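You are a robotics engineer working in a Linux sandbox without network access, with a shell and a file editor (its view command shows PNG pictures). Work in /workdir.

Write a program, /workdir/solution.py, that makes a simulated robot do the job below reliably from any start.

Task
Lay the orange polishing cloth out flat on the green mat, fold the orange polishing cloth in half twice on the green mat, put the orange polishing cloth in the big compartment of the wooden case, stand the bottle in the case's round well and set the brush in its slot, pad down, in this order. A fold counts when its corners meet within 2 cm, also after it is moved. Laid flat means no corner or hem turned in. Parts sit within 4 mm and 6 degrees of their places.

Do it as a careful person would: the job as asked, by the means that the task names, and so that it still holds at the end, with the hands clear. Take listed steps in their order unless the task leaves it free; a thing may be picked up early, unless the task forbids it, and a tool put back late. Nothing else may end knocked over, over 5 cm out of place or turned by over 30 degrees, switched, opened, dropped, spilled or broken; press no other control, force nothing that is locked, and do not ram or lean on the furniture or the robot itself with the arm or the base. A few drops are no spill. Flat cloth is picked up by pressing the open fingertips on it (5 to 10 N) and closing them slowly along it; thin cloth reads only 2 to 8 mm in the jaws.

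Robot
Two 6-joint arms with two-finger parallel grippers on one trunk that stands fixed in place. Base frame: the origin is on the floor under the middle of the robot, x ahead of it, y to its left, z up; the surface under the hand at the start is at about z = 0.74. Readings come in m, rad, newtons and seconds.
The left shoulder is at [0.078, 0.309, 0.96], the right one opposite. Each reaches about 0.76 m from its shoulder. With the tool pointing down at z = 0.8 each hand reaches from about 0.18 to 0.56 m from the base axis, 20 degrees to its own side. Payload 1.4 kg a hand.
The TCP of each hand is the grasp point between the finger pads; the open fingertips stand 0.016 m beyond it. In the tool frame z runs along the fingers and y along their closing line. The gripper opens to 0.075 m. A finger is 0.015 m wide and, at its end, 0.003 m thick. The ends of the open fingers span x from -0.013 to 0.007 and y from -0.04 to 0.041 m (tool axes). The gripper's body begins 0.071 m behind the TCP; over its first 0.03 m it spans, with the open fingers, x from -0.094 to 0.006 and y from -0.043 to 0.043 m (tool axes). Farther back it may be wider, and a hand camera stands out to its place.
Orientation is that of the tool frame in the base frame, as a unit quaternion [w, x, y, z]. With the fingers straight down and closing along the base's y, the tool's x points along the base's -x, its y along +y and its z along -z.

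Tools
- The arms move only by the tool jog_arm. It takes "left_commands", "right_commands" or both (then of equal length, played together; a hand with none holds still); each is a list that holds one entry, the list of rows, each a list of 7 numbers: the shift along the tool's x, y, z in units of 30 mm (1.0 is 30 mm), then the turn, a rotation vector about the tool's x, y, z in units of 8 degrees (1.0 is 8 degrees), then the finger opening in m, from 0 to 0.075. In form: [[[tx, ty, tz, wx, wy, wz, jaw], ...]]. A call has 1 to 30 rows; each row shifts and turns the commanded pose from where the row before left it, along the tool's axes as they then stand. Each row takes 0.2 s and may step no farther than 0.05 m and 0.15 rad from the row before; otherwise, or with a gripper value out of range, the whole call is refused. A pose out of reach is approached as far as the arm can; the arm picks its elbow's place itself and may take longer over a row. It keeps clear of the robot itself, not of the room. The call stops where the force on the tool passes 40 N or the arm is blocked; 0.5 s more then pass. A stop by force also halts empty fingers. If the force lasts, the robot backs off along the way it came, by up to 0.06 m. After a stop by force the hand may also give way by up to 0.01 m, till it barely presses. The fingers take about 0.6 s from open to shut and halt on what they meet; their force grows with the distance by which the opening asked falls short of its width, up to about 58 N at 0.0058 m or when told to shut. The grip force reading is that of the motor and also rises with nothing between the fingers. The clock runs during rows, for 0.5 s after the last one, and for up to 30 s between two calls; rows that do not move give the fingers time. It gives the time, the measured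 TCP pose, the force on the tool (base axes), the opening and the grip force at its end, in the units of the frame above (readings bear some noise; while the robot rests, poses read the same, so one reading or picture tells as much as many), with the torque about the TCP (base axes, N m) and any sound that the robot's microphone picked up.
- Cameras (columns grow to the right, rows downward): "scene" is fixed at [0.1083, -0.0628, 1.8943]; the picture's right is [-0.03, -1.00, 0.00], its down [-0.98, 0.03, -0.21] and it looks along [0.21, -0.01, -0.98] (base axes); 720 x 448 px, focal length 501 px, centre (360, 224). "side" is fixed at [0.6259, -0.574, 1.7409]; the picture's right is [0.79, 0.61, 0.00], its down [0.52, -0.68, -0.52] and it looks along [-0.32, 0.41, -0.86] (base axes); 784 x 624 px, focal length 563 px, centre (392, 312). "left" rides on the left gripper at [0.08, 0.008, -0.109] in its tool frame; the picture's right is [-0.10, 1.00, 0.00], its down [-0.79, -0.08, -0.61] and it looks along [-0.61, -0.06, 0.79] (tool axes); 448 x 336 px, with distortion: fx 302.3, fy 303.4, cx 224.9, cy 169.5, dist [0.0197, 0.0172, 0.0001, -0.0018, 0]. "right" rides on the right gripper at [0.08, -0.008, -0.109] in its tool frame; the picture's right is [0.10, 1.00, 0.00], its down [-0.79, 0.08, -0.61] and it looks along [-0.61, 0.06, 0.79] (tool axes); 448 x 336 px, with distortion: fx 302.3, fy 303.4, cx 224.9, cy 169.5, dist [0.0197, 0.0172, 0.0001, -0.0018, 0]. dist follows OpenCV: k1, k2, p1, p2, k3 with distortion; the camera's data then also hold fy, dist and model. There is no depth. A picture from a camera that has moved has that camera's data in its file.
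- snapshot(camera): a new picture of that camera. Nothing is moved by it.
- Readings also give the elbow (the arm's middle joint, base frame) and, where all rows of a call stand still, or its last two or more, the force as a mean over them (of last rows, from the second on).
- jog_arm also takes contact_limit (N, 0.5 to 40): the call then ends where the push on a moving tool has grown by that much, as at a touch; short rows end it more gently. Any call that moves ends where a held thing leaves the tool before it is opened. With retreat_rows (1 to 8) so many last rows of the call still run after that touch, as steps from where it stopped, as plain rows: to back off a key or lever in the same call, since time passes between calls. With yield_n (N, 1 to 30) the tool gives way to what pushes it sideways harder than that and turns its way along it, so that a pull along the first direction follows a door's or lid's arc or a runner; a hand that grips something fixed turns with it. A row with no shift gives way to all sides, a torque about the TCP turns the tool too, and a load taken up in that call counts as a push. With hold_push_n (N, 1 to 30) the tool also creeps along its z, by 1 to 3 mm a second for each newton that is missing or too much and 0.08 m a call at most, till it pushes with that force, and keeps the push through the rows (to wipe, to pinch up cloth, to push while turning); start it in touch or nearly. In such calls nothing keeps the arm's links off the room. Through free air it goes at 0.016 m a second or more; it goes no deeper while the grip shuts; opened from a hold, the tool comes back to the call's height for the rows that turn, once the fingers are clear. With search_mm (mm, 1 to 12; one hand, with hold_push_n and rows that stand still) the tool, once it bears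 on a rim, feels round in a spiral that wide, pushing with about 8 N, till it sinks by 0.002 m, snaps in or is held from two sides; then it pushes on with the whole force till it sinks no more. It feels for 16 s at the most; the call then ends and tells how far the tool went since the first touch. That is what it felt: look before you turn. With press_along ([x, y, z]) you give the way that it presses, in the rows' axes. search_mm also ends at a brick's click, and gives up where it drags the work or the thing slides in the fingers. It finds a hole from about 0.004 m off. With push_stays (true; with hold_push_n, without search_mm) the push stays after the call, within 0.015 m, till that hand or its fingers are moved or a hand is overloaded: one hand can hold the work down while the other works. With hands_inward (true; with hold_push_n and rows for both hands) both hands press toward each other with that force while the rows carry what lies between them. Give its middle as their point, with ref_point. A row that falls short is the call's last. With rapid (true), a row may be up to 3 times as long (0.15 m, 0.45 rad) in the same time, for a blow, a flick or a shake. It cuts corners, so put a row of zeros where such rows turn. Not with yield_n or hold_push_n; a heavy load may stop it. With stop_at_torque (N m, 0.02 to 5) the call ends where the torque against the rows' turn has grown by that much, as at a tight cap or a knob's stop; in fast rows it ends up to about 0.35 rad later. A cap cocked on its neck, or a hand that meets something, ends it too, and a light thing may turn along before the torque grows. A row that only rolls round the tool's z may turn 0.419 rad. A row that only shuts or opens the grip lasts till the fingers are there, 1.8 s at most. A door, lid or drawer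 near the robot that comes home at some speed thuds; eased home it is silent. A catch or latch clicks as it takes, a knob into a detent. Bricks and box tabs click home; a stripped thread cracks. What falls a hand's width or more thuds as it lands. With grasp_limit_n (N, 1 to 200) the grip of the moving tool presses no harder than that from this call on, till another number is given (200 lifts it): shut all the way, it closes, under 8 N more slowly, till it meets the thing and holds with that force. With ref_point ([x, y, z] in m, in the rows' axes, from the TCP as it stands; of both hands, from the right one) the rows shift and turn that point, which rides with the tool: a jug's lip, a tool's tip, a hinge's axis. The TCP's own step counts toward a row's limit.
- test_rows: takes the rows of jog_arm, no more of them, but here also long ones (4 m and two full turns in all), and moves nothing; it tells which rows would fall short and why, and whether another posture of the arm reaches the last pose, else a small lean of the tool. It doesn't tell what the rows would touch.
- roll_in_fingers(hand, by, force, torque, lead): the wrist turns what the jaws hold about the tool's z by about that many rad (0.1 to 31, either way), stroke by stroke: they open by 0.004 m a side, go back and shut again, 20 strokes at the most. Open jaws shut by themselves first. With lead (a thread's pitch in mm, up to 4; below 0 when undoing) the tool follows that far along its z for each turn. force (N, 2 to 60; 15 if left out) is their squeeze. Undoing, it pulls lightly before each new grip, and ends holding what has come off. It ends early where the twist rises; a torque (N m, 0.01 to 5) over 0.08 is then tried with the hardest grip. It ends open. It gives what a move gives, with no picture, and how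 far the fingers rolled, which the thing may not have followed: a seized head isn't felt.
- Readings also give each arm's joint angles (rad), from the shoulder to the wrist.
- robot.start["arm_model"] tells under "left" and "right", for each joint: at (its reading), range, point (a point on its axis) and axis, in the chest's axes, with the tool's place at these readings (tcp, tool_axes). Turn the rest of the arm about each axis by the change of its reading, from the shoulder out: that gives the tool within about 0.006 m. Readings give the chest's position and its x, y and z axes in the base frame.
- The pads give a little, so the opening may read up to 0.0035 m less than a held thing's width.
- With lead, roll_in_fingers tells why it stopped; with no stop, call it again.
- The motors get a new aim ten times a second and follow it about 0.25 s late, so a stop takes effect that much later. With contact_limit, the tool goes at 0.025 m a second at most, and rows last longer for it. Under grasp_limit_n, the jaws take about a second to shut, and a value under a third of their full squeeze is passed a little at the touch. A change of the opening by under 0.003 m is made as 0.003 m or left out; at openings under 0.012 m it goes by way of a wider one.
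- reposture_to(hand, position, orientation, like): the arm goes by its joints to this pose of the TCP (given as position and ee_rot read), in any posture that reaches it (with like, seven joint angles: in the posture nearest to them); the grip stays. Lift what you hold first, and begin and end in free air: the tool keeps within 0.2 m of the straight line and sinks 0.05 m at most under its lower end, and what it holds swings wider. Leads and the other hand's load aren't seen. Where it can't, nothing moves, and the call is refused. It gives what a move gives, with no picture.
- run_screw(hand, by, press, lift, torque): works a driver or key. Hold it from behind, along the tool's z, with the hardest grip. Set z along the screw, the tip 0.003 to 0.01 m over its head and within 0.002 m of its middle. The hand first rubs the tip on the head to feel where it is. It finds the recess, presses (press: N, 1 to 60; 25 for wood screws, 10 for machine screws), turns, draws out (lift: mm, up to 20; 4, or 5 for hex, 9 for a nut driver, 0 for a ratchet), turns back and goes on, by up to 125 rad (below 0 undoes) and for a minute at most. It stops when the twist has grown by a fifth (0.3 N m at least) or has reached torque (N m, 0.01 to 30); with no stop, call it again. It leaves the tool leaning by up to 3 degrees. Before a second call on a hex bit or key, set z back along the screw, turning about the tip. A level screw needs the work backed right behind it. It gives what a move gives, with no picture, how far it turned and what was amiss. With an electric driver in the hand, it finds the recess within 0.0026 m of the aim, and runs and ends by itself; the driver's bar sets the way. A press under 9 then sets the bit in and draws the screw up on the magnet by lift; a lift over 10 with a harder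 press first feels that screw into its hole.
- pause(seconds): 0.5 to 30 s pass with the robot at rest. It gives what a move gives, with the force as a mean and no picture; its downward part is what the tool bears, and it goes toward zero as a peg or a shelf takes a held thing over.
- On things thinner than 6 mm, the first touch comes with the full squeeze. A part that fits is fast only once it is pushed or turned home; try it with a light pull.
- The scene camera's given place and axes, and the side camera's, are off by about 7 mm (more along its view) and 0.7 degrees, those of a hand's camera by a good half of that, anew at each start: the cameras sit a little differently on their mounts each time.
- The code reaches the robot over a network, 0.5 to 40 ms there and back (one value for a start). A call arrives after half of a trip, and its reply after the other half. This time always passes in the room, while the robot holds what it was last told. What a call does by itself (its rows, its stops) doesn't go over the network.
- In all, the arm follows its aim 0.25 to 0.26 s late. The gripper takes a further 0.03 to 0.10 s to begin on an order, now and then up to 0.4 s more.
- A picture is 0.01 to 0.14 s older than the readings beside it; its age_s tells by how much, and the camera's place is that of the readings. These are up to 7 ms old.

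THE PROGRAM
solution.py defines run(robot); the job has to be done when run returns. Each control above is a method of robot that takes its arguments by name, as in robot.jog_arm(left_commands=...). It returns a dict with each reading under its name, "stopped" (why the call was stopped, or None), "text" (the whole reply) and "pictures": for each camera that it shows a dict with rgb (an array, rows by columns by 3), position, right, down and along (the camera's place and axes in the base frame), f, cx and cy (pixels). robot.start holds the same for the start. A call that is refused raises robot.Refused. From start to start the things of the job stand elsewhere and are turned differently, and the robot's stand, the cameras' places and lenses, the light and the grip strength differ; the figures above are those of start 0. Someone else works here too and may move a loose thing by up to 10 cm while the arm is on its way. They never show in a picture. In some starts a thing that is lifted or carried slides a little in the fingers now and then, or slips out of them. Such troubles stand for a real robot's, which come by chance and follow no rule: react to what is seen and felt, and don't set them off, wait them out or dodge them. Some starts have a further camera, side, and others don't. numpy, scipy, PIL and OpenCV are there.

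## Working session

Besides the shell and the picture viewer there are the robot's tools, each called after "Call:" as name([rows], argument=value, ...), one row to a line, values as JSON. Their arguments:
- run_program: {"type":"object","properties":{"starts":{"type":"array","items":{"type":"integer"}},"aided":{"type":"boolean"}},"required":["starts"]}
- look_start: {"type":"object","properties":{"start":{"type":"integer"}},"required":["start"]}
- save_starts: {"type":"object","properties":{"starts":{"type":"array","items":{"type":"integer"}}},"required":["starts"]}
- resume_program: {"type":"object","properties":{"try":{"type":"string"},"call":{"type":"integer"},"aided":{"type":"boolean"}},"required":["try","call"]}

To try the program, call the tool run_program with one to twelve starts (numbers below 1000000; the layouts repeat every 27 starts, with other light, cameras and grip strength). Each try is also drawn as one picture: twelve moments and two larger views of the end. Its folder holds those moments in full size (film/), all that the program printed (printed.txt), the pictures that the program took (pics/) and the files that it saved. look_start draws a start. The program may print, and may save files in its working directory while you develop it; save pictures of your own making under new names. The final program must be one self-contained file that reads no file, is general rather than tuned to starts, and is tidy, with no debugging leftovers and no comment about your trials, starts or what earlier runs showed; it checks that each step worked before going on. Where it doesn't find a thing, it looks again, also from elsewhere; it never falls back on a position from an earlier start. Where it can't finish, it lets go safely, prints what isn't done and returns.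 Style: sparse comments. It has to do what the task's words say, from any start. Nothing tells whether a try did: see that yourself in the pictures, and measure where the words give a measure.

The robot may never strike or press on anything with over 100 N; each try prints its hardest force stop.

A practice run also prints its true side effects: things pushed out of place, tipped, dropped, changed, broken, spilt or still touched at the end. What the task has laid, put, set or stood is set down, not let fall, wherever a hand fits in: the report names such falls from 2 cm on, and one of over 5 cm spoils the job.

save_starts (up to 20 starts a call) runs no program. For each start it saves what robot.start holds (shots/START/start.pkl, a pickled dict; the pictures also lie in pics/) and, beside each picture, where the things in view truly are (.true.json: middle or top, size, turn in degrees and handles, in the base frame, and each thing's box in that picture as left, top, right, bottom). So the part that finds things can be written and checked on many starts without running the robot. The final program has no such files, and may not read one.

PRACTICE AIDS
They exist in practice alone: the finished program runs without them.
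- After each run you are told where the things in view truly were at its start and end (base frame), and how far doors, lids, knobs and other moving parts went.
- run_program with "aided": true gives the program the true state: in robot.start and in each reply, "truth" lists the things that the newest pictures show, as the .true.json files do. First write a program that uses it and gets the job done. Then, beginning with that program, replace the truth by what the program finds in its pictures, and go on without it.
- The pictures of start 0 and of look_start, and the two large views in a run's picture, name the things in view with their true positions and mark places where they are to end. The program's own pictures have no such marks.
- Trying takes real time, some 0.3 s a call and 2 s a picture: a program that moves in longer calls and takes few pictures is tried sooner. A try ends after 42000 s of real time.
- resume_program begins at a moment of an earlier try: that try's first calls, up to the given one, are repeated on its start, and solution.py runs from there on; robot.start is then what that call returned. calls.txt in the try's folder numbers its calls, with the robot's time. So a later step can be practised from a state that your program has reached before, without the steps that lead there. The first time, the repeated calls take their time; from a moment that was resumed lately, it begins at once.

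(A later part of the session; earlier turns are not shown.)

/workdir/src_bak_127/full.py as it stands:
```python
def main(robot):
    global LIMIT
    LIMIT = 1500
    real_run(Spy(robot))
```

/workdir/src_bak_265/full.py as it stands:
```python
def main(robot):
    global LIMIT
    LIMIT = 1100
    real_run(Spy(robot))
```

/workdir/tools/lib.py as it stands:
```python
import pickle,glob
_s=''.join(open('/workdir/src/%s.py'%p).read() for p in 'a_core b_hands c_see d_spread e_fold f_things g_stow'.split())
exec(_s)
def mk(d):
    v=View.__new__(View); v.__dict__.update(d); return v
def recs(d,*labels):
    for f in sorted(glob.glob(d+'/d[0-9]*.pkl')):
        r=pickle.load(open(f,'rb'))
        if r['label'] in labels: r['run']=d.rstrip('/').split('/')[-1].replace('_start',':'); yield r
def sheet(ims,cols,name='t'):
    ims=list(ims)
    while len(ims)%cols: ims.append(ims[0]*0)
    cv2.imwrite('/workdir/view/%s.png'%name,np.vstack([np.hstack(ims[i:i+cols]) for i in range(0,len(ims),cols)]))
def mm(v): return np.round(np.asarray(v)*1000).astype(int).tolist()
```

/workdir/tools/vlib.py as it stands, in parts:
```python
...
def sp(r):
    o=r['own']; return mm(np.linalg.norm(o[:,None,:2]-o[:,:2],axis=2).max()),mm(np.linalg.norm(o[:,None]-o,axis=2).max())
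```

```bash
cd /workdir; cat src/h_run.py; cat src/b_hands.py; cat src/dev.py | head -120
```

```text
# ---------------------------------------------------------------- the job

def job(rig):
    """Yields what is still to be done, before each step."""
    yield "the cloth, the bottle and the brush"
    rig.calibrate()
    locate_case(rig)
    say(rig, 'cal')  # DEV
    put_cloth_away(rig)
    yield "the bottle and the brush"
    stow(rig, Bottle)
    yield "the brush"
    stow(rig, Brush)
    yield "the bottle"
    if not is_stowed(rig, Bottle):
        stow(rig, Bottle)
    yield "the cloth"
    must(in_bay(rig, on_case(rig)[1]), "it no longer lies folded in the case")


def run(robot):
    rig, left_over = Rig(robot), None
    try:
        for left_over in job(rig):
            pass
        print("The cloth, the bottle and the brush are in the case.")
    except (Failed, robot.Refused) as trouble:
        print("Not put away: %s (%s)." % (left_over, trouble))
    for finish in (put_down, put_down):
        with suppress(Failed, robot.Refused):
            return finish(rig)


# ---------------------------------------------------------------- fingertips on the table

POINT = np.array([0.005, 0, TIP])
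HULL = np.array([[0.115, 0.03, -0.085], [0.115, -0.03, -0.085], [-0.094, 0.043, -0.071],
                 [-0.094, -0.043, -0.071], [0.006, 0.043, -0.071], [0.006, -0.043, -0.071]])
BALLS = np.array([[-0.01, 0, -0.035, 0.028], [-0.045, 0, -0.1, 0.055], [-0.045, 0, -0.165, 0.067],
                  [-0.05, 0, -0.23, 0.065], [0.085, 0, -0.11, 0.035]])
ROLL = 1.8
GAP = 0.046
LIGHT = 0.3


def tipped(xy, height, R):
    """The pose that puts the fingertips at this place."""
    return at(xy, height) - R @ POINT, R


def tip(arm):
    p, R = arm.pose
    return p + R @ POINT - at([0, 0])


def facing(R):
    """The yaw of an orientation, whatever its lean."""
    axis = np.cross(R[:, 2], -UP)
    upright = rot(unit(axis) * np.arctan2(norm(axis), -R[2, 2])) @ R
    return heading(-upright[:, 0])


def clearance(rig, pose):
    """How far the gripper's body and camera keep off the table, the things on it and the trunk."""
    p, R = pose
    hull = p + HULL @ R.T - at([0, 0])
    gaps = hull[:, 2]
    for centre, half, top in rig.obstacles:
        gaps = np.minimum(gaps, np.maximum((np.abs(hull[:, :2] - centre) - half).max(1) - 0.012, hull[:, 2] - top))
    wrist, lens = p + R @ WRIST, p + R @ BALLS[4, :3]
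    return np.array([gaps.min() - 0.008, max(wrist[0] - 0.22, wrist[2] - 1.03),
                     max(lens[0] - 0.2, lens[2] - 0.93, abs(lens[1]) - 0.38)])


def clear(rig, pose):
    return clearance(rig, pose).min() > 0


def apart(poses):
    """The gap between the two hands."""
    sets = []
    for arm, (p, R) in poses.items():
        pivots = arm.chain(arm.joints((p, R))[0])[1]
        sets.append((np.vstack([p + BALLS[:, :3] @ R.T, pivots[3], (pivots[2] + pivots[3]) / 2]),
                     np.r_[BALLS[:, 3], 0.053, 0.045]))
    (a, ra), (b, rb) = sets
    return (np.linalg.norm(a[:, None] - b, axis=2) - ra[:, None] - rb).min()


def rollable(arm, xy, yaw):
    return arm.bearing(xy) + np.clip(wrap(yaw - arm.bearing(xy)), -ROLL, ROLL)


def reach(rig, arm, xy, height, yaw, least=0.0, skew=0.0):
    """Fingertips at this place, leaning by `least` or as much more as is needed; `skew` keeps the wrist to its side."""
    out = arm.bearing(xy) - arm.sign * skew
    axis = np.array([np.sin(out), -np.cos(out), 0])
    upright, best = tool(rollable(arm, xy, yaw)), None
    for tilt in np.r_[np.arange(least, 1.45, 0.04), np.arange(least - 0.04, -0.6, -0.04)]:
        pose = tipped(xy, height, rot(tilt * axis) @ upright)
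        margin = arm.margin(pose) if clear(rig, pose) else -9
        if margin > 0.12:
            return pose
        if best is None or margin > best[0]:
            best = margin, pose
    return best[1]


def nearest(rig, arm, xy, height, R, beside=None):
    """Fingertips at this place, the tool turned from R no more than joints, trunk and the other hand's pose demand."""
    ideal = tipped(xy, height, R)
    shift, turned = arm.nominal(ideal)[0] - ideal[0], arm.nominal(ideal)[1]

    def misses(change):
        pose = tipped(xy, height, rot(change) @ R)
        room = apart({arm: pose, rig.other(arm): beside}) - 0.03 if beside else 0
        slack = arm.joints((pose[0] + shift, rot(change) @ turned))[1] - 0.12
        return np.r_[change * [1, 1, 1.5], 15 * np.minimum(np.r_[slack, 6 * clearance(rig, pose), 6 * room], 0)]

    return tipped(xy, height, rot(least_squares(misses, np.zeros(3), xtol=1e-3).x) @ R)


def carry(rig, paths, speed=0.2, least=0.3, skew=0.0, **options):
    """Takes fingertips through waypoints (x, y, height, yaw); `least` and `skew` hold for both hands, or come in pairs."""
    least, skew = (dict(zip(rig.arms, np.broadcast_to(value, 2))) for value in (least, skew))
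    last = {arm: np.r_[arm.aim[0] + arm.aim[1] @ POINT - at([0, 0]), facing(arm.aim[1])] for arm in paths}
    tilt = {arm: np.arccos(min(1, -arm.aim[1][2, 2])) for arm in paths}
    goals = {arm: [] for arm in paths}
    for i in range(max(len(path) for path in paths.values())):
        ends = {arm: np.array(path[min(i, len(path) - 1)], float) for arm, path in paths.items()}
        for arm in paths:
            for w in (last[arm], ends[arm]):
                w[3] = rollable(arm, w, w[3])
        count = max(max(norm(ends[a][:3] - last[a][:3]) / (0.2 * speed), abs(ends[a][3] - last[a][3]) / 0.11)
                    for a in paths)
        count = max(1, int(np.ceil(count)))
        for arm, k in product(paths, range(count)):
            w = last[arm] + (ends[arm] - last[arm]) * (k + 1) / count
            tilt[arm] += np.clip(least[arm] - tilt[arm], -0.07, 0.07)
            goals[arm].append(reach(rig, arm, w[:2], w[2], w[3], tilt[arm], skew[arm]))
        last = ends
    return rig.move(goals, speed=0.21, **options)


def pinch_tool(rig, arm, xy, ridge, slack=0.7, least=0.0, beside=None, flips=(0, np.pi)):
    """An orientation that sets both fingertips down, about `ridge` running between them, or None."""
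    out, other = arm.bearing(xy), rig.other(arm)
    options = product(flips, np.linspace(-slack, slack, 2 * int(slack / 0.1) + 1), np.arange(least, 0.66, 0.05))
    options = sorted(options, key=lambda o: 2 * abs(o[1]) + 1.2 * o[2] + 0.3 * abs(wrap(ridge + o[0] + o[1] - out)))
    for (margin, room), (flip, turn, tilt) in product(((0.1, 0.04), (0.1, 0.015), (0.04, 0.015)), options):
        yaw = ridge + flip + turn
        if abs(wrap(yaw - out)) < ROLL + 0.15 * (len(flips) == 1):
            R = tool(yaw, tilt * np.sign(np.cos(yaw - out)))
            low = tipped(xy, 0, R)
            if (arm.margin(low) > margin and arm.margin(tipped(xy, 0.03, R)) > margin - 0.02 and clear(rig, low)
                    and apart({arm: low, other: beside or other.aim}) > room):
                return R
    return None


def hover(rig, places, gap, height=0.07):
    """Holds each hand over its place so that its camera has the place in sight."""
    poses = {}
    for arm, (xy, R) in places.items():
        sight = R @ unit([-0.36, 0, 1])
        p = at(xy) - R @ arm.lens
        poses[arm] = p + sight * (TABLE + height - (p + R @ POINT)[2]) / sight[2], R
        if arm.margin(poses[arm]) < 0.02 or not clear(rig, poses[arm]):
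            poses[arm] = reach(rig, arm, xy, height, facing(R), np.arccos(min(1, -R[2, 2])))
    return rig.swing(poses, jaw=gap)


def pinch(rig, places, gap=GAP, push=6.0, floor=0.0, ease=0.0):
    """Each arm presses its open fingertips on the cloth at its (xy, orientation) and shuts them.
    At the opening `ease` they stop pressing: the ridge then stands, and stays in their middle."""
    def bear(steps):
        rig.send({arm: [(arm.pressing(tipped(xy, floor, R), force), jaw) for force, jaw in steps]
                  for arm, (xy, R) in places.items()})

    down = {arm: [tipped(xy, floor + h, R) for h in (0.03, 0.008)] for arm, (xy, R) in places.items()}
    if not rig.move(down, speed=0.12, jaw=gap):
        return None
    bear([(force, gap) for force in np.linspace(0, push, 4)])
    if ease:
        bear([(push, jaw) for jaw in np.linspace(gap, ease, int((gap - ease) / 0.005) + 1)[1:]] + [(LIGHT, ease)] * 3)
        bear([(LIGHT, jaw) for jaw in np.linspace(ease, 0, 5)[1:]])
    else:
        rig.grip(list(places), 0, 4 if gap < 0.061 and push < 9 else 12)
    rig.move({arm: tipped(xy, floor + 0.015, R) for arm, (xy, R) in places.items()}, speed=0.1)
    return all([clasps(arm) for arm in places])


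def clasps(arm):
    """Whether there is cloth in the shut jaws; if so, each move from now on watches that it stays."""
    arm.holding = CLOTH if arm.width > CLOTH else 0.0
    return bool(arm.holding)


def unclasp(rig, arms, gap):
    for arm in arms:
        arm.holding = 0.0
    rig.grip(arms, gap, 2)


def back_off(rig, arms):
    """Draws each hand back along its fingers and up."""
    poses = {arm: arm.aim for arm in arms if tip(arm)[2] < 0.13}
    if poses:
        rig.swing({arm: (p - 0.04 * R[:, 2] + UP * max(0.01, 0.06 - tip(arm)[2]), R) for arm, (p, R) in poses.items()})


def let_go(rig, arms, gap=0.025):
    unclasp(rig, arms, gap)
    back_off(rig, arms)


def iron(rig, places, gap, push):
    """Undoes a pinch: the fingertips bear lightly on the cloth and spread it as they open."""
    rig.move({arm: tipped(xy, 0.006, R) for arm, (xy, R) in places.items()}, speed=0.1)
    for arm in places:
        arm.holding = 0.0
    rig.send({arm: [(arm.pressing(tipped(xy, 0, R), push), t * gap) for t in (0, 0, 0.25, 0.5, 0.75, 1, 1)]
              for arm, (xy, R) in places.items()})
    rig.move({arm: [tipped(xy, h, R) for h in (0.01, 0.04)] for arm, (xy, R) in places.items()}, speed=0.12)


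def stroke(rig, strokes):
    """Each arm sets its shut fingertips on the cloth and drags it along its (from, to)."""
    def along(arm, share, height):
        start, end = strokes[arm]
        return nearest(rig, arm, start + (end - start) * share, height, tools[arm])

    tools = {}
    for arm, (start, end) in strokes.items():
        far = max(start, end, key=lambda xy: norm(xy - arm.base))
        yaw = arm.bearing(far) - 1.5 * arm.sign * (norm(far - arm.base) > 0.57)
        tools[arm] = reach(rig, arm, far, 0.01, yaw, 0.3)[1]
    above = {arm: reach(rig, arm, strokes[arm][0], 0.06, facing(R), np.arccos(-R[2, 2])) for arm, R in tools.items()}
    stages = above, *({arm: along(arm, share, 0) for arm in tools} for share in (0, 1))
    must(min(map(apart, stages)) > 0.015, "there is no room for both hands")
    must(rig.swing(above, jaw=0))
    must(rig.move({arm: [along(arm, 0, height) for height in (0.03, 0.006)] for arm in tools}, speed=0.12))
    count = 1 + int(max(norm(end - start) for start, end in strokes.values()) / 0.01)
    shares = np.r_[0, 0, np.arange(1, count + 1) / count, 1]
    must(rig.send({arm: [(arm.pressing(along(arm, t, 0), 3.0), 0) for t in shares] for arm in tools}))
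    rig.move({arm: [along(arm, 1, height) for height in (0.01, 0.03)] for arm in tools}, speed=0.12)
    rig.park()


# ---- DEV
import pickle, base64, time as _time
np.set_printoptions(precision=3, suppress=True, linewidth=170)
import builtins
def print(*a, **k):
    with open('log.txt', 'a') as f: builtins.print(*a, file=f, **k)
LIMIT = 600
class Spy:
    def __init__(s, robot):
        s.r = robot; s.start = robot.start; s.Refused = robot.Refused; s.truth = {}; s.n = 0; s.t = 0
        s.note(robot.start)
    def note(s, r):
        for x in r.get('truth', []): s.truth[x['name']] = x
        s.t = r.get('time', s.t)
    def __getattr__(s, k):
        def f(**kw):
            if s.t > LIMIT: raise Failed('dev limit')
            r = getattr(s.r, k)(**kw); s.n += 1; s.note(r)
            if k == 'jog_arm':
                for l in r['text'].split('\n'):
                    if 'out of reach' in l: print('   !', s.n, l[:170])
                if r['stopped'] and 'contact_limit' not in kw: print('   ! stopped', s.n, r['stopped'][11:90], [f.name for f in __import__('traceback').extract_stack()][-5:-2], r['left_wrist_force'], r['right_wrist_force'], r['left_position'], r['right_position'])
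            return r
        return f
def tru(rig, P):
    P = np.array(P, float); m = np.array(rig.robot.truth['green mat']['top'])
    P[..., :2] = (P[..., :2] - m[:2]) @ rig.mat.R[:2, :2].T + rig.mat.centre
    return P
def own(rig): return tru(rig, rig.robot.truth['orange polishing cloth']['own_corners'])
def mm(v): return np.round(np.asarray(v) * 1000).astype(int).tolist()
_states = {}
def checkpoint(rig, **extra):
    _states[rig.robot.n] = dict(mat=(rig.mat.centre, rig.mat.yaw), fixed=rig.fixed, wood=rig.wood, obstacles=rig.obstacles, case=rig.case and (rig.case.p, rig.case.R), extra=extra, truth=dict(rig.robot.truth),
        arms=[(a.error, a.command, a.jaw, a.holding, a.body) for a in rig.arms])
    pickle.dump(_states, open('state.pkl', 'wb'))
def say(rig, what, look=False, **extra):
    if look: keep(rig, what, rig.overview()[::-1])
    checkpoint(rig, **extra)
    t = rig.robot.truth.get('orange polishing cloth')
    if t is None or what in ('over', 'stowed', 'cal'): print('[%d %.0fs] %s' % (rig.robot.n, rig.robot.t, what)); return
    print('[%d %.0fs] %s open %.2f top %d' % (rig.robot.n, rig.robot.t, what, t['lies_open'], 1000 * (t['top_z'] - TABLE)),
          str(mm(own(rig) - at(rig.mat.centre))).replace(' ', ''), 'w', mm([a.width * 10 for a in rig.arms]))
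    if t['top_z'] < 0.7: raise Failed('fell')
def begin(robot):
    rig = Rig(Spy(robot))
    if RESUME:
        now = np.r_[rig.left.reading[0], rig.right.reading[0]]
        def off(z):
            a, b = z[1]['truth'].get('orange polishing cloth'), rig.robot.truth.get('orange polishing cloth')
            return norm(np.r_[z[1]['arms'][0][1][0], z[1]['arms'][1][1][0]] - now) + (norm(np.array(a['own_corners']) - b['own_corners']) if b else 0)
        n, s = min(pickle.loads(base64.b64decode(RESUME)), key=off)
        if 'orange polishing cloth' not in rig.robot.truth:
            rig.robot.snapshot(camera='scene'); n, s = min(pickle.loads(base64.b64decode(RESUME)), key=off); n += 1
        rig.mat = Mat(*s['mat']); rig.fixed = s['fixed']; rig.robot.n = n
        rig.robot.truth = {**s['truth'], **rig.robot.truth}
        for a, z in zip(rig.arms, s['arms']): a.error, a.command, a.jaw, a.holding, a.body = z
        for a in rig.arms: a.error = np.r_[a.error, 0, 0, 0][:20]; a.holding *= not (a.holding < 0.001 and a.width > 0.015)
        rig.wood, rig.obstacles = s['wood'], s['obstacles']
        rig.order = s.get('order', [0, 1, 2, 3]); rig.extra = s['extra']; rig.edge = -0.185
        if s.get('case'): rig.case = Case(*s['case'])
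        if not any(a.holding for a in rig.arms) and all(tip(a)[2] > 0.15 for a in rig.arms):
            for a in rig.arms: a.astray = True; a.command = a.nominal(rig.home(a))
            rig.park()
    else:
        rig.calibrate(); say(rig, 'cal')
    return rig
real_run = run
def spreadof(rig):
    c = own(rig); return '%d/%d' % (mm(np.linalg.norm(c[:, None, :2] - c[:, :2], axis=2).max()), mm(np.linalg.norm(c[:, None] - c, axis=2).max()))
def run(robot):
    try: main(robot)
    except Exception:
        import traceback; print('EXC', traceback.format_exc().strip().split('\n')[-1], [(f.name, f.lineno) for f in traceback.extract_tb(__import__('sys').exc_info()[2])][1:-2])
_data = []; _moved = []
def keep(rig, label, views, **extra):
    t = rig.robot.truth.get('orange polishing cloth')
    _data.append(dict(label=label, n=rig.robot.n, views=[dict(v.__dict__) for v in views], mat=(rig.mat.centre, rig.mat.yaw), own=own(rig) if t else None,
                      truth=dict(rig.robot.truth), tips=[tip(a) if a.holding else None for a in rig.arms], **extra))
    pickle.dump(_data[-1], open('d%03d.pkl' % len(_data), 'wb'))
def tell(rig, what, thing, view=None):
    name = {'Bottle': 'cleaner bottle', 'Brush': 'record brush', 'Case': 'wooden case'}[type(thing).__name__]
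    t = rig.robot.truth.get(name)
    if view is not None: keep(rig, what, [view], thing=(type(thing).__name__, thing.p, thing.R))
    if t is None: print('  [%d] %s %s' % (rig.robot.n, what, name), mm(thing.p), 's%.2f' % thing.score); return
    c = thing.p + thing.R[:, 2] * {'Bottle': 0.049, 'Brush': 0.015, 'Case': 0.018}[type(thing).__name__]
    T = tru(rig, t['centre'])
    cs = rig.robot.truth.get('wooden case')
    print('  [%d] %-9s %-6s err %s s%.2f tilt %.1f/%s yaw %.1f/%s' % (rig.robot.n, what, name.split()[-1], np.round((c - T) * 1000, 1), thing.score, np.degrees(np.arccos(min(1, thing.R[2, 2]))), t['tilt'],
          np.degrees(heading(thing.R[:, 0]) - rig.mat.yaw), t['yaw'] + 90), 'in case', mm(np.array(t['centre']) - [*cs['centre'][:2], TABLE]) if cs else '')
def shot(rig, arm, label): keep(rig, label, [rig.look(arm)])
def all3(rig, label, third='side'):
    for cam in (rig.left, rig.right, third if third in rig.fixed else 'scene'): shot(rig, cam, label)
def closeups(rig, what):
    rig.park(); views = rig.overview()[::-1]
    c = at(tru(rig, rig.robot.truth['orange polishing cloth']['centre']))
    keep(rig, what, views + [inspect(rig, rig.left, c, 0.17)])
    rig.park(); say(rig, what)

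def rel(rig, name, yaw, cam=None):
    shot(rig, cam or rig.right, 'f'); checkpoint(rig); c = own(rig); Rz = rot([0, 0, yaw])
    c = c[getattr(rig, 'order', [0, 1, 2, 3])]
    print('  [%d] %-6s' % (rig.robot.n, name), spreadof(rig), str(mm(((c[1:] - c[0]) @ Rz))).replace(' ', ''), 'b', mm([*rig.mat.local(c[0]), c[0, 2] - TABLE]))
def ordered(rig):
    c = rig.mat.local(own(rig)); c -= c.mean(0)
    rig.order = [int(np.argmax(c @ k)) for k in ((1, 1), (-1, 1), (-1, -1), (1, -1))]
def gauge(rig, what):
    if not rig.robot.truth: return
    rig.robot.snapshot(camera='side' if 'side' in rig.fixed else 'scene'); c = own(rig)
    print('   gauge', what, '%d' % (100 * np.linalg.norm(c[:, None] - c, axis=2).sum() / 2 / 1.708), 'low', mm(c[:, 2].min() - TABLE))
```

```bash
cd /workdir; cat tools/f12.sh; sh tools/f12.sh '266_*' | cut -c1-170 | head -230
```

```text
for d in /workdir/runs/$1; do echo == ${d##*/}; grep -E "\] flat|free1|    in |clamp|up w|free2|   over|gaps|wedged|\] bay|setback [ftp]|EXC|anew|inbay|square|flap [1-9]|stowed|Not put|are in the|SLIP|stopped" $d/log.txt | sed -e 's/ open .*//; s/ b \[.*//; s/  */ /g; s/^ \[[0-9]*\]//; s/setback fold_twice the right hand.*/MISS/; s/setback pack the left.*/MISS/; s/Spreading the cloth anew: the/\nANEW/; s/ in \([0-9]*\) .*/ in\1/; s/clamp w /w/; s/ up w [0-9]*\( [0-9.]*\).*/\1/; s/free1 [0-9/]*/f1/; s/ true .*//; s/! stopped \([0-9]*\).*left the tool.*/slip/; s/\(stopped.\{50\}\).*/\1/' | tr '\n' '|' | sed 's/|ANEW/\n ANEW/g'; echo; done
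== 266_start162
[261 448s] flat| f1 [[1,-1,1],[6,-255,6],[5,-253,0]]| in37| w22| 0.00| free2 7/12 [[1,0,1],[-1,2,1],[0,-5,11]]| over 1 crease 126 length 253| square 7/12 3| gaps [4, 5, 4
 ANEW cloth does not lie folded in the case|[442 733s] flat| f1 [[-3,-9,0],[12,-254,1],[11,-254,0]]| in37| w22| 0.00| free2 25/28 [[-2,-8,0],[11,13,12],[4,-4,9]]| over 8 
 ANEW corners do not meet|[648 1077s] flat| f1 [[2,-4,1],[9,-252,7],[8,-253,0]]| in37| w22| 0.00| free2 26/45 [[3,-6,1],[16,8,10],[25,7,37]]| over 6 crease 114 length 253
 ANEW corners do not meet|[843 1385s] flat| f1 [[-4,-2,0],[11,-252,-5],[9,-254,-6]]| in51| w20| 0.00| free2 15/19 [[-4,-1,1],[8,-3,1],[10,4,13]]| over -2 crease 119 lengt
 ANEW corners do not meet|Not put away: the cloth, the bottle and the brush (dev limit).|
== 266_start163
 slip|[133 202s] flat| setback fold_once the cloth was out of reach| f1 [[2,-2,0],[-3,-250,-1],[-3,-254,-2]]| in49| w19| 0.00| free2 8/8 [[2,-2,1],[0,2,6],[-3,-5,3]]| ove
== 266_start164
[218 382s] flat| f1 [[4,5,4],[-3,-247,-2],[0,-254,-2]]| in51| w20| 0.00| free2 15/16 [[5,4,5],[-1,-10,2],[1,-10,3]]| over 0 crease 128 length 254| square 15/16 4| gaps [1
 ANEW cloth does not lie folded in the case|Not put away: the cloth, the bottle and the brush (dev limit).|
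== 266_start167
[191 318s] flat| f1 [[0,6,1],[5,-245,1],[0,-249,0]]| in37| w20| 0.00| free2 12/15 [[0,6,0],[-2,12,5],[2,9,12]]| over 6 crease 113 length 252| square 12/15 4| gaps [10, 9,
== 266_start168
 ! stopped 73 row 4 (left hand): the force on the tool passe|[132 196s] flat| f1 [[-1,2,0],[1,-250,1],[0,-254,0]]| in37| w16| 0.00| free2 14/19 [[-1,3,0],[-3,2,3],[-6,-10
 ANEW cloth does not lie folded in the case|[323 478s] flat| f1 [[-1,-5,0],[4,-255,1],[3,-255,0]]| in45| w18| 0.00| free2 19/19 [[-2,-4,0],[15,2,5],[3,-13,2]]| over 2 cre
 ANEW corners do not meet|[694 1171s] flat| setback fold_once the pinch missed the middle| f1 [[-3,-5,6],[4,-256,3],[2,-251,0]]| in60| w16| 0.67| MISS| in56| w16| 0.67| M
 ANEW corners do not meet|[957 1564s] flat| f1 [[-3,-7,8],[5,-252,1],[6,-251,0]]|Not put away: the cloth, the bottle and the brush (dev limit).|
== 266_start170
 slip|[165 260s] flat| f1 [[0,-4,1],[3,-252,1],[1,-255,0]]| in57| w15| 1.00| MISS| in41| w22| 0.00| free2 14/15 [[-1,-3,1],[8,8,6],[6,2,12]]| over 5 crease 116 length 254
== 266_start171
[193 333s] flat| setback fold_once the pinch missed the middle| setback fold_once the pinch missed the middle| setback fold_once the pinch missed the middle| setback fold
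 ANEW hands did not get hold of the cloth|[359 640s] flat| f1 [[-1,-6,10],[-2,-257,0],[-6,-251,0]]| in60| w17| 0.67| MISS| in60| w17| 0.67| MISS| in60| w13| 0.67| MISS| i
 ANEW corners do not meet|[810 1416s] flat| f1 [[3,2,1],[-2,-250,1],[-5,-253,0]]| in54| w20| 0.00| free2 8/10 [[1,2,0],[7,2,2],[3,-5,7]]| over 1 crease 126 length 250| sq
 ANEW cloth does not lie folded in the case|Not put away: the cloth, the bottle and the brush (dev limit).|
== 266_start174
 ! stopped 146 row 3 (left hand): the force on the tool pass| ! stopped 241 row 3 (right hand): the force on the tool pas|[255 420s] flat| f1 [[-2,-7,-2],[1,-255,1],[1,-2
 ANEW corners do not meet| ! stopped 341 row 4 (left hand): the force on the tool pass|[500 817s] flat| f1 [[-2,1,1],[1,-249,-3],[3,-249,-3]]| in37| w19| 0.00| free2 9/10
 ANEW cloth does not lie folded in the case| slip|[860 1472s] flat| f1 [[-6,-10,9],[-20,-258,13],[-25,-255,0]]|
 ANEW cloth lies askew|Not put away: the cloth, the bottle and the brush (dev limit).|
== 266_start176
[144 219s] flat| f1 [[10,23,1],[-19,-232,6],[-12,-242,0]]|
 ANEW cloth lies askew|[395 692s] flat| f1 [[3,-6,1],[-1,-256,3],[-1,-254,2]]| in48| w16| 1.00| MISS| in49| w20| 0.00| free2 14/16 [[0,-3,1],[11,6,8],[5,-3,7]]| over 0 cr
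 ANEW corners do not meet|[645 1104s] flat| f1 [[2,7,7],[-3,-247,4],[-2,-250,0]]| in52| w20| 0.00| free2 10/16 [[2,7,4],[5,9,5],[3,0,16]]| over 0 crease 128 length 255| s
== 266_start178
[264 456s] flat| f1 [[3,5,7],[2,-240,17],[-1,-255,2]]| in37| w20| 0.00| free2 7/12 [[2,4,0],[5,5,0],[0,6,10]]| over 0 crease 129 length 258| square 7/12 6| gaps [12, 3, 1
== 266_start182
[280 474s] flat| f1 [[-1,1,0],[3,-254,0],[2,-252,0]]| in37| w22| 0.00| free2 25/25 [[-2,0,1],[12,21,2],[7,8,18]]| over 16 crease 118 length 256| square 25/25 12| gaps [29
 ANEW corners do not meet|[439 713s] flat| f1 [[2,-5,16],[-2,-252,7],[-4,-251,7]]| in47| w22| 0.00| free2 19/19 [[-1,-2,5],[13,11,7],[5,-2,4]]| over 10 crease 118 length 
 ANEW corners do not meet| ! stopped 552 row 1 (left hand): the arm was blocked (arm n| ! stopped 692 row 9 (left hand): the arm was blocked (arm n|[721 1168s] flat| f1 [
 ANEW corners do not meet|[922 1462s] flat| f1 [[-3,-9,0],[0,-258,0],[-2,-254,0]]| in60| w15| 1.00| MISS| in56| w15| 1.00| MISS| in56| w19| 1.00| MISS|Not put away: the c
== 266_start183
[130 195s] flat| setback fold_once the cloth was out of reach| setback fold_once the pinch missed the middle|
 ANEW cloth lies askew|[174 254s] flat| setback fold_once the cloth was out of reach| setback fold_once the cloth was out of reach| setback fold_once the pinch missed the
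 ANEW cloth lies askew|[227 325s] flat| setback fold_once the cloth was out of reach| setback fold_once the pinch missed the middle|
 ANEW cloth lies askew|[271 387s] flat| setback fold_once the cloth was out of reach| setback fold_once the cloth was out of reach| setback fold_once the pinch missed the
 ANEW cloth lies askew|[324 457s] flat| setback fold_once the cloth was out of reach| setback fold_once the cloth was out of reach| f1 [[-1,3,10],[7,-251,1],[9,-250,0]]| 
 ANEW corners do not meet|[718 1220s] flat| setback fold_once the cloth was out of reach| setback fold_once the cloth was out of reach| f1 [[1,2,0],[3,-246,14],[0,-248,5]
 ANEW corners do not meet|Not put away: the cloth, the bottle and the brush (dev limit).|
```

```bash
cd /workdir; cat tools/build.py; cat src/full.py; cat src/exp110.py; ls runs/266_start162 | head -20; du -sh runs; df -h . | tail -1
```

```text
import sys,pickle,base64,glob
# build.py part part ... [@run:n ...]
res=[];parts=[]
for a in sys.argv[1:]:
    if a[0]=='@':
        d,n=a[1:].split(':');n=int(n)
        st=pickle.load(open(f'/workdir/runs/{d}/state.pkl','rb')); res.append((n,st[n]))
        import numpy as np
        for k in sorted(st):
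            t=st[k]['truth'].get('orange polishing cloth')
            if k<=n and t and t['lies_open']>0.93:
                c=np.array(t['own_corners'])[:,:2]; c-=c.mean(0); st[n]['order']=[int(np.argmax(c@k)) for k in ((1,1),(-1,1),(-1,-1),(1,-1))]
    else: parts+=('a_core b_hands c_see d_spread e_fold f_things g_stow h_run dev'.split() if a=='ALL' else [a])
s=''.join(open(f'/workdir/src/{p}.py').read() for p in parts)
if 'dev' in parts: s+='\nRESUME = '+(repr(base64.b64encode(pickle.dumps(res))) if res else 'None')+'\n'
compile(s,'solution.py','exec')
open('/workdir/solution.py','w').write(s)
import symtable,builtins
top=symtable.symtable(s,'s','exec'); known={x.get_name() for x in top.get_symbols() if x.is_assigned() or x.is_imported() or x.is_namespace()}|set(dir(builtins))
def walk(t):
    for x in t.get_symbols():
        if x.is_global() and x.is_referenced() and x.get_name() not in known: print('UNDEFINED',x.get_name(),'in',t.get_name())
    for c in t.get_children(): walk(c)
walk(top)
import re,collections
print(*['TWICE '+k for k,v in collections.Counter(re.findall(r'^def (\w+)',s,re.M)).items() if v>1 and k not in('run','spreadof')],end='')
def main(robot):
    global LIMIT
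    LIMIT = 1600
    real_run(Spy(robot))
def main(robot):
    global LIMIT
    LIMIT = 640
    rig = begin(robot); locate_case(rig)
    for attempt in range(9):
        LIMIT = 640
        try:
            shape = spread(rig, attempt > 0); say(rig, 'flat'); LIMIT = 820
            shape = advance(rig, fold_once, shape, FLAT, 0.012)
            shape = advance(rig, fold_twice, shape, STRIP, 0.016)
            is_square(rig, shape)
            shape = advance(rig, turn_square, shape, SQUARE, 0.03)
            locate_case(rig); tries = []
            def pack1(rig, shape):
                tries.append(1)
                if len(tries) == 3: turn_square(rig, shape); raise Setback('turned again')
                pack(rig, shape)
            advance(rig, pack1, shape, SQUARE, 0.03)
            say(rig, 'PACKED %s %s' % (is_packed(rig), spreadof(rig)))
            c = own(rig)[:, :2].mean(0); c = c + 0.014 * unit(rig.case.point(BAY) - c)
            keep(rig, 'bay3', [inspect(rig, rig.left, at(c, FLOOR), 0.07, 0.48)], case=(rig.case.p, rig.case.R))
        except Setback as s: print('  again', s)
        if rig.robot.t > 480: break
        if not any(arm.holding for arm in rig.arms): fetch(rig)
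calls.txt
d001.pkl
d002.pkl
d003.pkl
d004.pkl
d005.pkl
d006.pkl
d007.pkl
d008.pkl
d009.pkl
d010.pkl
d011.pkl
d012.pkl
d013.pkl
d014.pkl
d015.pkl
d016.pkl
d017.pkl
d018.pkl
d019.pkl
8.7G	runs
/dev/vda        252G   11G   71G  14% /
```

```bash
cd /workdir; cat tools/f21.py; cat tools/vlib.py; grep -hE "wedged|\] bay" runs/266_*/log.txt
```

```text
from vlib import *
ims=[]
for d in sorted(glob.glob('/workdir/runs/'+sys.argv[1])):
    R=list(recs(d,'bay','f'))
    for i,r in enumerate(R):
        if r['label']!='bay' or i<2 or R[i-1]['label']!='f' or r['n']-R[i-1]['n']>14: continue
        case=Case(*r['case']); v=mk(r['views'][0]); g=Grid(case.point(BAY),0.1,0.2/223); im=np.clip(v.sample(v.rgb[...,::-1],g.points(0.014))[::-1,::-1]*1.3,0,255).astype(np.uint8).copy()
        for p in 223-g.cell(r['own']): cv2.circle(im,(int(p[1]),int(p[0])),2,(255,0,0),-1)
        cv2.putText(im,'%s s%d'%(r['run'],sp(r)[0]),(3,12),0,0.45,(255,255,255),1)
        ims.append(np.hstack([cv2.resize(q['views'][0]['rgb'][...,::-1],(299,224)) for q in R[i-2:i]]+[im]))
        w=R[i-2]; t=w['views'][0]['tool']; t2=R[i-1]['views'][0]['tool']
        print(r['run'],sp(r),'from grip',mm(np.linalg.norm(w['own'][:,:2]-(t[0]+t[1]@POINT)[:2],axis=1)),mm(np.linalg.norm(R[i-1]['own'][:,:2]-(t2[0]+t2[1]@POINT)[:2],axis=1)),mm(w['own'][:,:2].mean(0)-(t[0]+t[1]@POINT)[:2]),mm(R[i-1]['own'][:,:2].mean(0)-(t2[0]+t2[1]@POINT)[:2]))
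sheet(ims,2)
import sys; sys.path.insert(0,'/workdir/tools')
from lib import *
def load(pat,*labels): return [r for d in sorted(glob.glob('/workdir/runs/'+pat)) for r in recs(d,*labels)]
def sp(r):
    o=r['own']; return mm(np.linalg.norm(o[:,None,:2]-o[:,:2],axis=2).max()),mm(np.linalg.norm(o[:,None]-o,axis=2).max())
  [353] wedged 0 w31 7/9 [[0,2,1],[-2,-1,1],[5,0,7]] b [25, -65, 1]
  [355] bay    34/34 [[0,1,0],[27,-4,1],[33,-6,6]] b [23, 273, 11]
  [234] wedged 0 w27 6/6 [[2,2,0],[-1,-1,3],[5,-3,2]] b [18, -65, 3]
  [236] bay    5/5 [[1,2,1],[0,-1,4],[4,-2,3]] b [28, 301, 13]
  [310] wedged 0 w31 9/9 [[-3,4,3],[5,-1,2],[5,0,3]] b [16, -62, 1]
  [312] bay    33/33 [[-2,3,3],[28,-2,0],[31,0,1]] b [41, 278, 12]
  [287] wedged 0 w35 11/12 [[-6,0,0],[-11,-2,5],[-8,0,6]] b [18, -53, 1]
  [289] bay    6/9 [[-3,0,0],[-5,-4,6],[-3,-2,6]] b [29, 306, 11]
  [228] wedged 0 w32 12/13 [[-3,-1,0],[-1,-2,1],[9,-5,5]] b [-2, -91, 1]
  [230] bay    24/25 [[15,-5,0],[17,-3,2],[24,-4,5]] b [27, 280, 11]
  [289] wedged 0 w33 13/13 [[3,0,1],[-8,7,3],[-4,6,8]] b [22, -59, 1]
  [291] bay    10/11 [[1,0,1],[-5,6,1],[-5,8,5]] b [31, 304, 11]
  [904] wedged 0 w30 9/9 [[-2,1,0],[-1,5,1],[7,2,3]] b [11, -73, 1]
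  [906] bay    30/30 [[24,-4,-4],[25,-1,-3],[30,-1,1]] b [27, 273, 15]
  [596] wedged 0 w30 13/13 [[2,-1,0],[4,-7,4],[12,-6,0]] b [16, -66, 7]
  [598] bay    32/32 [[18,-13,-10],[22,-14,-3],[28,-15,-5]] b [24, 285, 21]
  [739] wedged 0 w36 8/14 [[-6,2,4],[-7,3,5],[0,4,13]] b [20, -54, 1]
  [741] bay    6/13 [[-3,1,5],[-4,1,6],[2,2,13]] b [22, 299, 10]
  [356] wedged 0 w40 7/9 [[-3,1,0],[-6,2,0],[-3,-4,6]] b [14, -65, 1]
  [358] bay    3/5 [[-1,1,1],[-1,-1,2],[-1,-2,5]] b [28, 301, 10]
```

```bash
cd /workdir/tools; cat > f22.py <<'E'
from vlib import *
ims=[]
for d in sorted(glob.glob('/workdir/runs/'+sys.argv[1])):
    R=list(recs(d,'bay','f'))
    for i,r in enumerate(R):
        if r['label']!='bay' or i<2 or R[i-1]['label']!='f' or r['n']-R[i-1]['n']>14: continue
        if d[-3:] not in sys.argv[2:]: continue
        im=np.hstack([q['views'][0]['rgb'][...,::-1] for q in R[i-2:i]]).copy()
        cv2.putText(im,'%s s%d'%(r['run'],sp(r)[0]),(3,12),0,0.45,(255,255,255),1)
        ims.append(im)
sheet(ims,2)
E
python3 f22.py '266_*' 162 163 164 167 171 178
```

```text
(no output)
```

View /workdir/view/t.png

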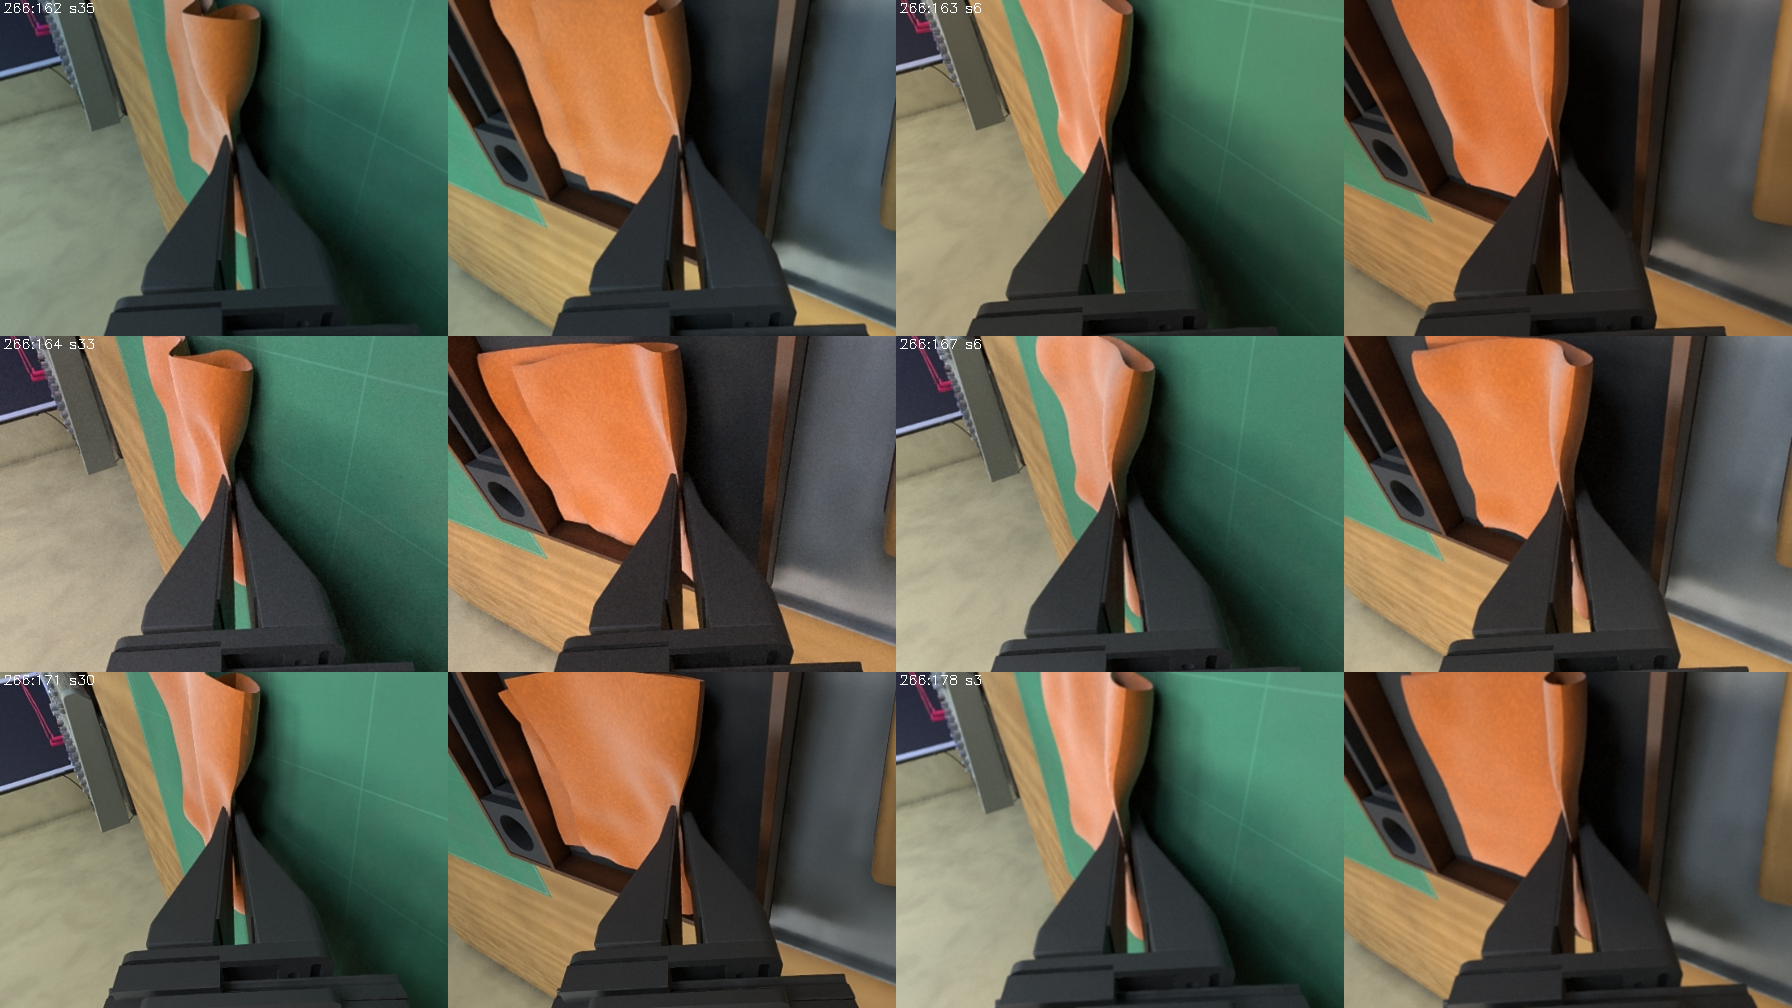

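```bash
cd /workdir; grep -h "tent" runs/266_start171/log.txt | head -20; echo; grep -hE "tent|setback|fold_once|flat" runs/266_start183/log.txt | cut -c1-150 | head -40; echo; grep -h "tent" runs/266_start16[2347]/log.txt runs/266_start17[046]/log.txt | head -30
```

```text
  [203] tent l [102, 114] true [100, -107] [-49, -45] w 17
  [204] tent r [108, 103] true [109, -101] [-54, -40] w 17
  [222] tent l [101, 114] true [99, -106] [-51, -48] w 17
  [223] tent r [108, 103] true [110, -102] [-50, -39] w 17
  [241] tent l [102, 115] true [101, -107] [-47, -45] w 17
  [242] tent r [109, 103] true [108, -100] [-56, -45] w 17
  [260] tent l [102, 114] true [101, -105] [-49, -48] w 17
  [261] tent r [108, 103] true [109, -100] [-52, -41] w 17
  [279] tent l [101, 113] true [101, -106] [-47, -47] w 17
  [280] tent r [107, 102] true [108, -100] [-50, -40] w 17
  [298] tent l [102, 114] true [100, -106] [-48, -46] w 17
  [299] tent r [108, 102] true [109, -101] [-54, -42] w 17
  [317] tent l [101, 114] true [100, -106] [-49, -48] w 17
  [318] tent r [106, 102] true [107, -101] [-49, -40] w 17
  [369] tent l [102, 112] true [103, -105] [-45, -50] w 17
  [370] tent r [106, 102] true [109, -100] [-46, -47] w 17
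  [820] tent l [103, 110] true [101, -102] [-50, -55] w 17
  [821] tent r [108, 103] true [106, -102] [-43, -51] w 17

[130 195s] flat open 1.00 top 12 [[-138,164,7],[-142,-91,2],[111,-89,3],[114,160,12]] w [0, 0]
  setback fold_once the cloth was out of reach
[139 208s] fold_once [5, 68, 67] open 0.99 top 12 [[-150,168,6],[-153,-87,3],[101,-84,3],[102,163,12]] w [251, 251]
  [149] tent l [105, 92] true [95, -88] [-43, -62] w 16
  [150] tent r [107, 107] true [109, -98] [-38, -50] w 16
  setback fold_once the pinch missed the middle
[158 234s] fold_once [36, 67, 71] open 0.88 top 18 [[-128,184,9],[-163,-65,3],[88,-84,2],[68,158,10]] w [246, 246]
[174 254s] flat open 0.98 top 12 [[-136,168,7],[-145,-86,3],[107,-87,3],[114,161,12]] w [0, 0]
  setback fold_once the cloth was out of reach
[183 267s] fold_once [5, 69, 67] open 0.99 top 12 [[-146,172,7],[-158,-82,3],[96,-85,3],[105,161,12]] w [251, 251]
  setback fold_once the cloth was out of reach
[192 279s] fold_once [5, 68, 67] open 0.99 top 12 [[-156,173,6],[-169,-80,3],[85,-84,3],[94,162,12]] w [251, 251]
  [202] tent l [101, 82] true [91, -104] [-48, -51] w 16
  [203] tent r [108, 107] true [108, -103] [-52, -46] w 16
  setback fold_once the pinch missed the middle
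[211 305s] fold_once [30, 66, 70] open 0.91 top 20 [[-141,184,7],[-177,-70,3],[76,-81,2],[57,163,12]] w [253, 246]
[227 325s] flat open 0.99 top 12 [[-139,168,7],[-148,-87,3],[104,-86,3],[110,161,12]] w [0, 0]
  setback fold_once the cloth was out of reach
[236 337s] fold_once [5, 68, 67] open 1.00 top 12 [[-150,170,6],[-158,-83,3],[96,-82,3],[100,163,12]] w [251, 251]
  [246] tent l [101, 89] true [88, -101] [-44, -52] w 16
  [247] tent r [109, 102] true [109, -101] [-52, -49] w 16
  setback fold_once the pinch missed the middle
[255 367s] fold_once [34, 64, 69] open 0.90 top 20 [[-137,179,8],[-168,-74,3],[85,-80,2],[58,162,11]] w [253, 246]
[271 387s] flat open 0.97 top 10 [[-135,168,7],[-146,-87,2],[106,-87,3],[114,160,10]] w [0, 0]
  setback fold_once the cloth was out of reach
[280 400s] fold_once [6, 70, 67] open 0.98 top 10 [[-148,167,6],[-158,-84,2],[95,-85,3],[103,161,10]] w [251, 251]
  setback fold_once the cloth was out of reach
[289 412s] fold_once [5, 68, 66] open 0.98 top 10 [[-162,170,6],[-172,-83,3],[82,-83,3],[89,163,10]] w [251, 251]
  [299] tent l [94, 77] true [83, -104] [-46, -51] w 16
  [300] tent r [108, 107] true [107, -102] [-52, -45] w 16
  setback fold_once the pinch missed the middle
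[308 437s] fold_once [39, 66, 69] open 0.88 top 17 [[-144,181,6],[-172,-72,2],[79,-79,2],[48,159,8]] w [255, 246]
[324 457s] flat open 0.98 top 9 [[-135,166,7],[-146,-89,2],[105,-90,3],[116,158,9]] w [0, 0]
  setback fold_once the cloth was out of reach
[333 470s] fold_once [6, 69, 67] open 0.98 top 9 [[-148,167,6],[-158,-87,3],[96,-87,3],[104,159,9]] w [251, 251]
  setback fold_once the cloth was out of reach
[342 482s] fold_once [5, 68, 67] open 0.99 top 9 [[-160,169,6],[-167,-86,2],[87,-83,2],[92,163,9]] w [251, 251]
  [352] tent l [104, 107] true [101, -108] [-47, -47] w 16
  [353] tent r [107, 104] true [107, -102] [-53, -43] w 16
[365 515s] fold_once [67, 4, 66] open 0.51 top 11 [[-148,157,11],[-140,-97,2],[-138,-96,1],[-147,154,1]] w [248, 251]

  [271] tent l [105, 106] true [107, -106] [-48, -46] w 18
  [272] tent r [109, 105] true [110, -101] [-52, -49] w 18
  [452] tent l [106, 110] true [105, -110] [-47, -43] w 18
  [453] tent r [101, 104] true [107, -99] [-48, -48] w 18
  [658] tent l [106, 104] true [102, -106] [-52, -39] w 18
  [659] tent r [110, 104] true [107, -103] [-56, -50] w 18
  [853] tent l [104, 109] true [102, -111] [-51, -46] w 18
  [854] tent r [113, 103] true [106, -103] [-54, -47] w 18
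  [152] tent l [103, 108] true [104, -105] [-48, -47] w 19
  [153] tent r [107, 104] true [105, -104] [-49, -52] w 16
  [228] tent l [104, 109] true [105, -106] [-47, -53] w 15
  [229] tent r [113, 103] true [110, -101] [-47, -54] w 15
  [201] tent l [103, 108] true [100, -104] [-47, -49] w 17
  [202] tent r [111, 104] true [103, -101] [-51, -53] w 17
  [175] tent l [103, 106] true [102, -107] [-52, -48] w 19
  [176] tent r [107, 103] true [107, -103] [-47, -51] w 19
  [265] tent l [104, 108] true [104, -109] [-53, -46] w 15
  [266] tent r [106, 105] true [104, -100] [-50, -50] w 15
  [510] tent l [108, 106] true [102, -104] [-49, -50] w 15
  [511] tent r [105, 106] true [104, -101] [-46, -44] w 19
  [870] tent l [100, 110] true [98, -103] [-52, -48] w 19
  [871] tent r [108, 106] true [103, -89] [-49, -38] w 15
  [154] tent l [104, 97] true [97, -88] [-42, -59] w 18
  [155] tent r [108, 107] true [110, -101] [-43, -50] w 16
  [405] tent l [105, 114] true [102, -108] [-49, -48] w 16
  [406] tent r [111, 106] true [109, -101] [-50, -51] w 16
  [655] tent l [105, 107] true [96, -105] [-44, -50] w 16
  [656] tent r [106, 105] true [107, -99] [-51, -54] w 16
```

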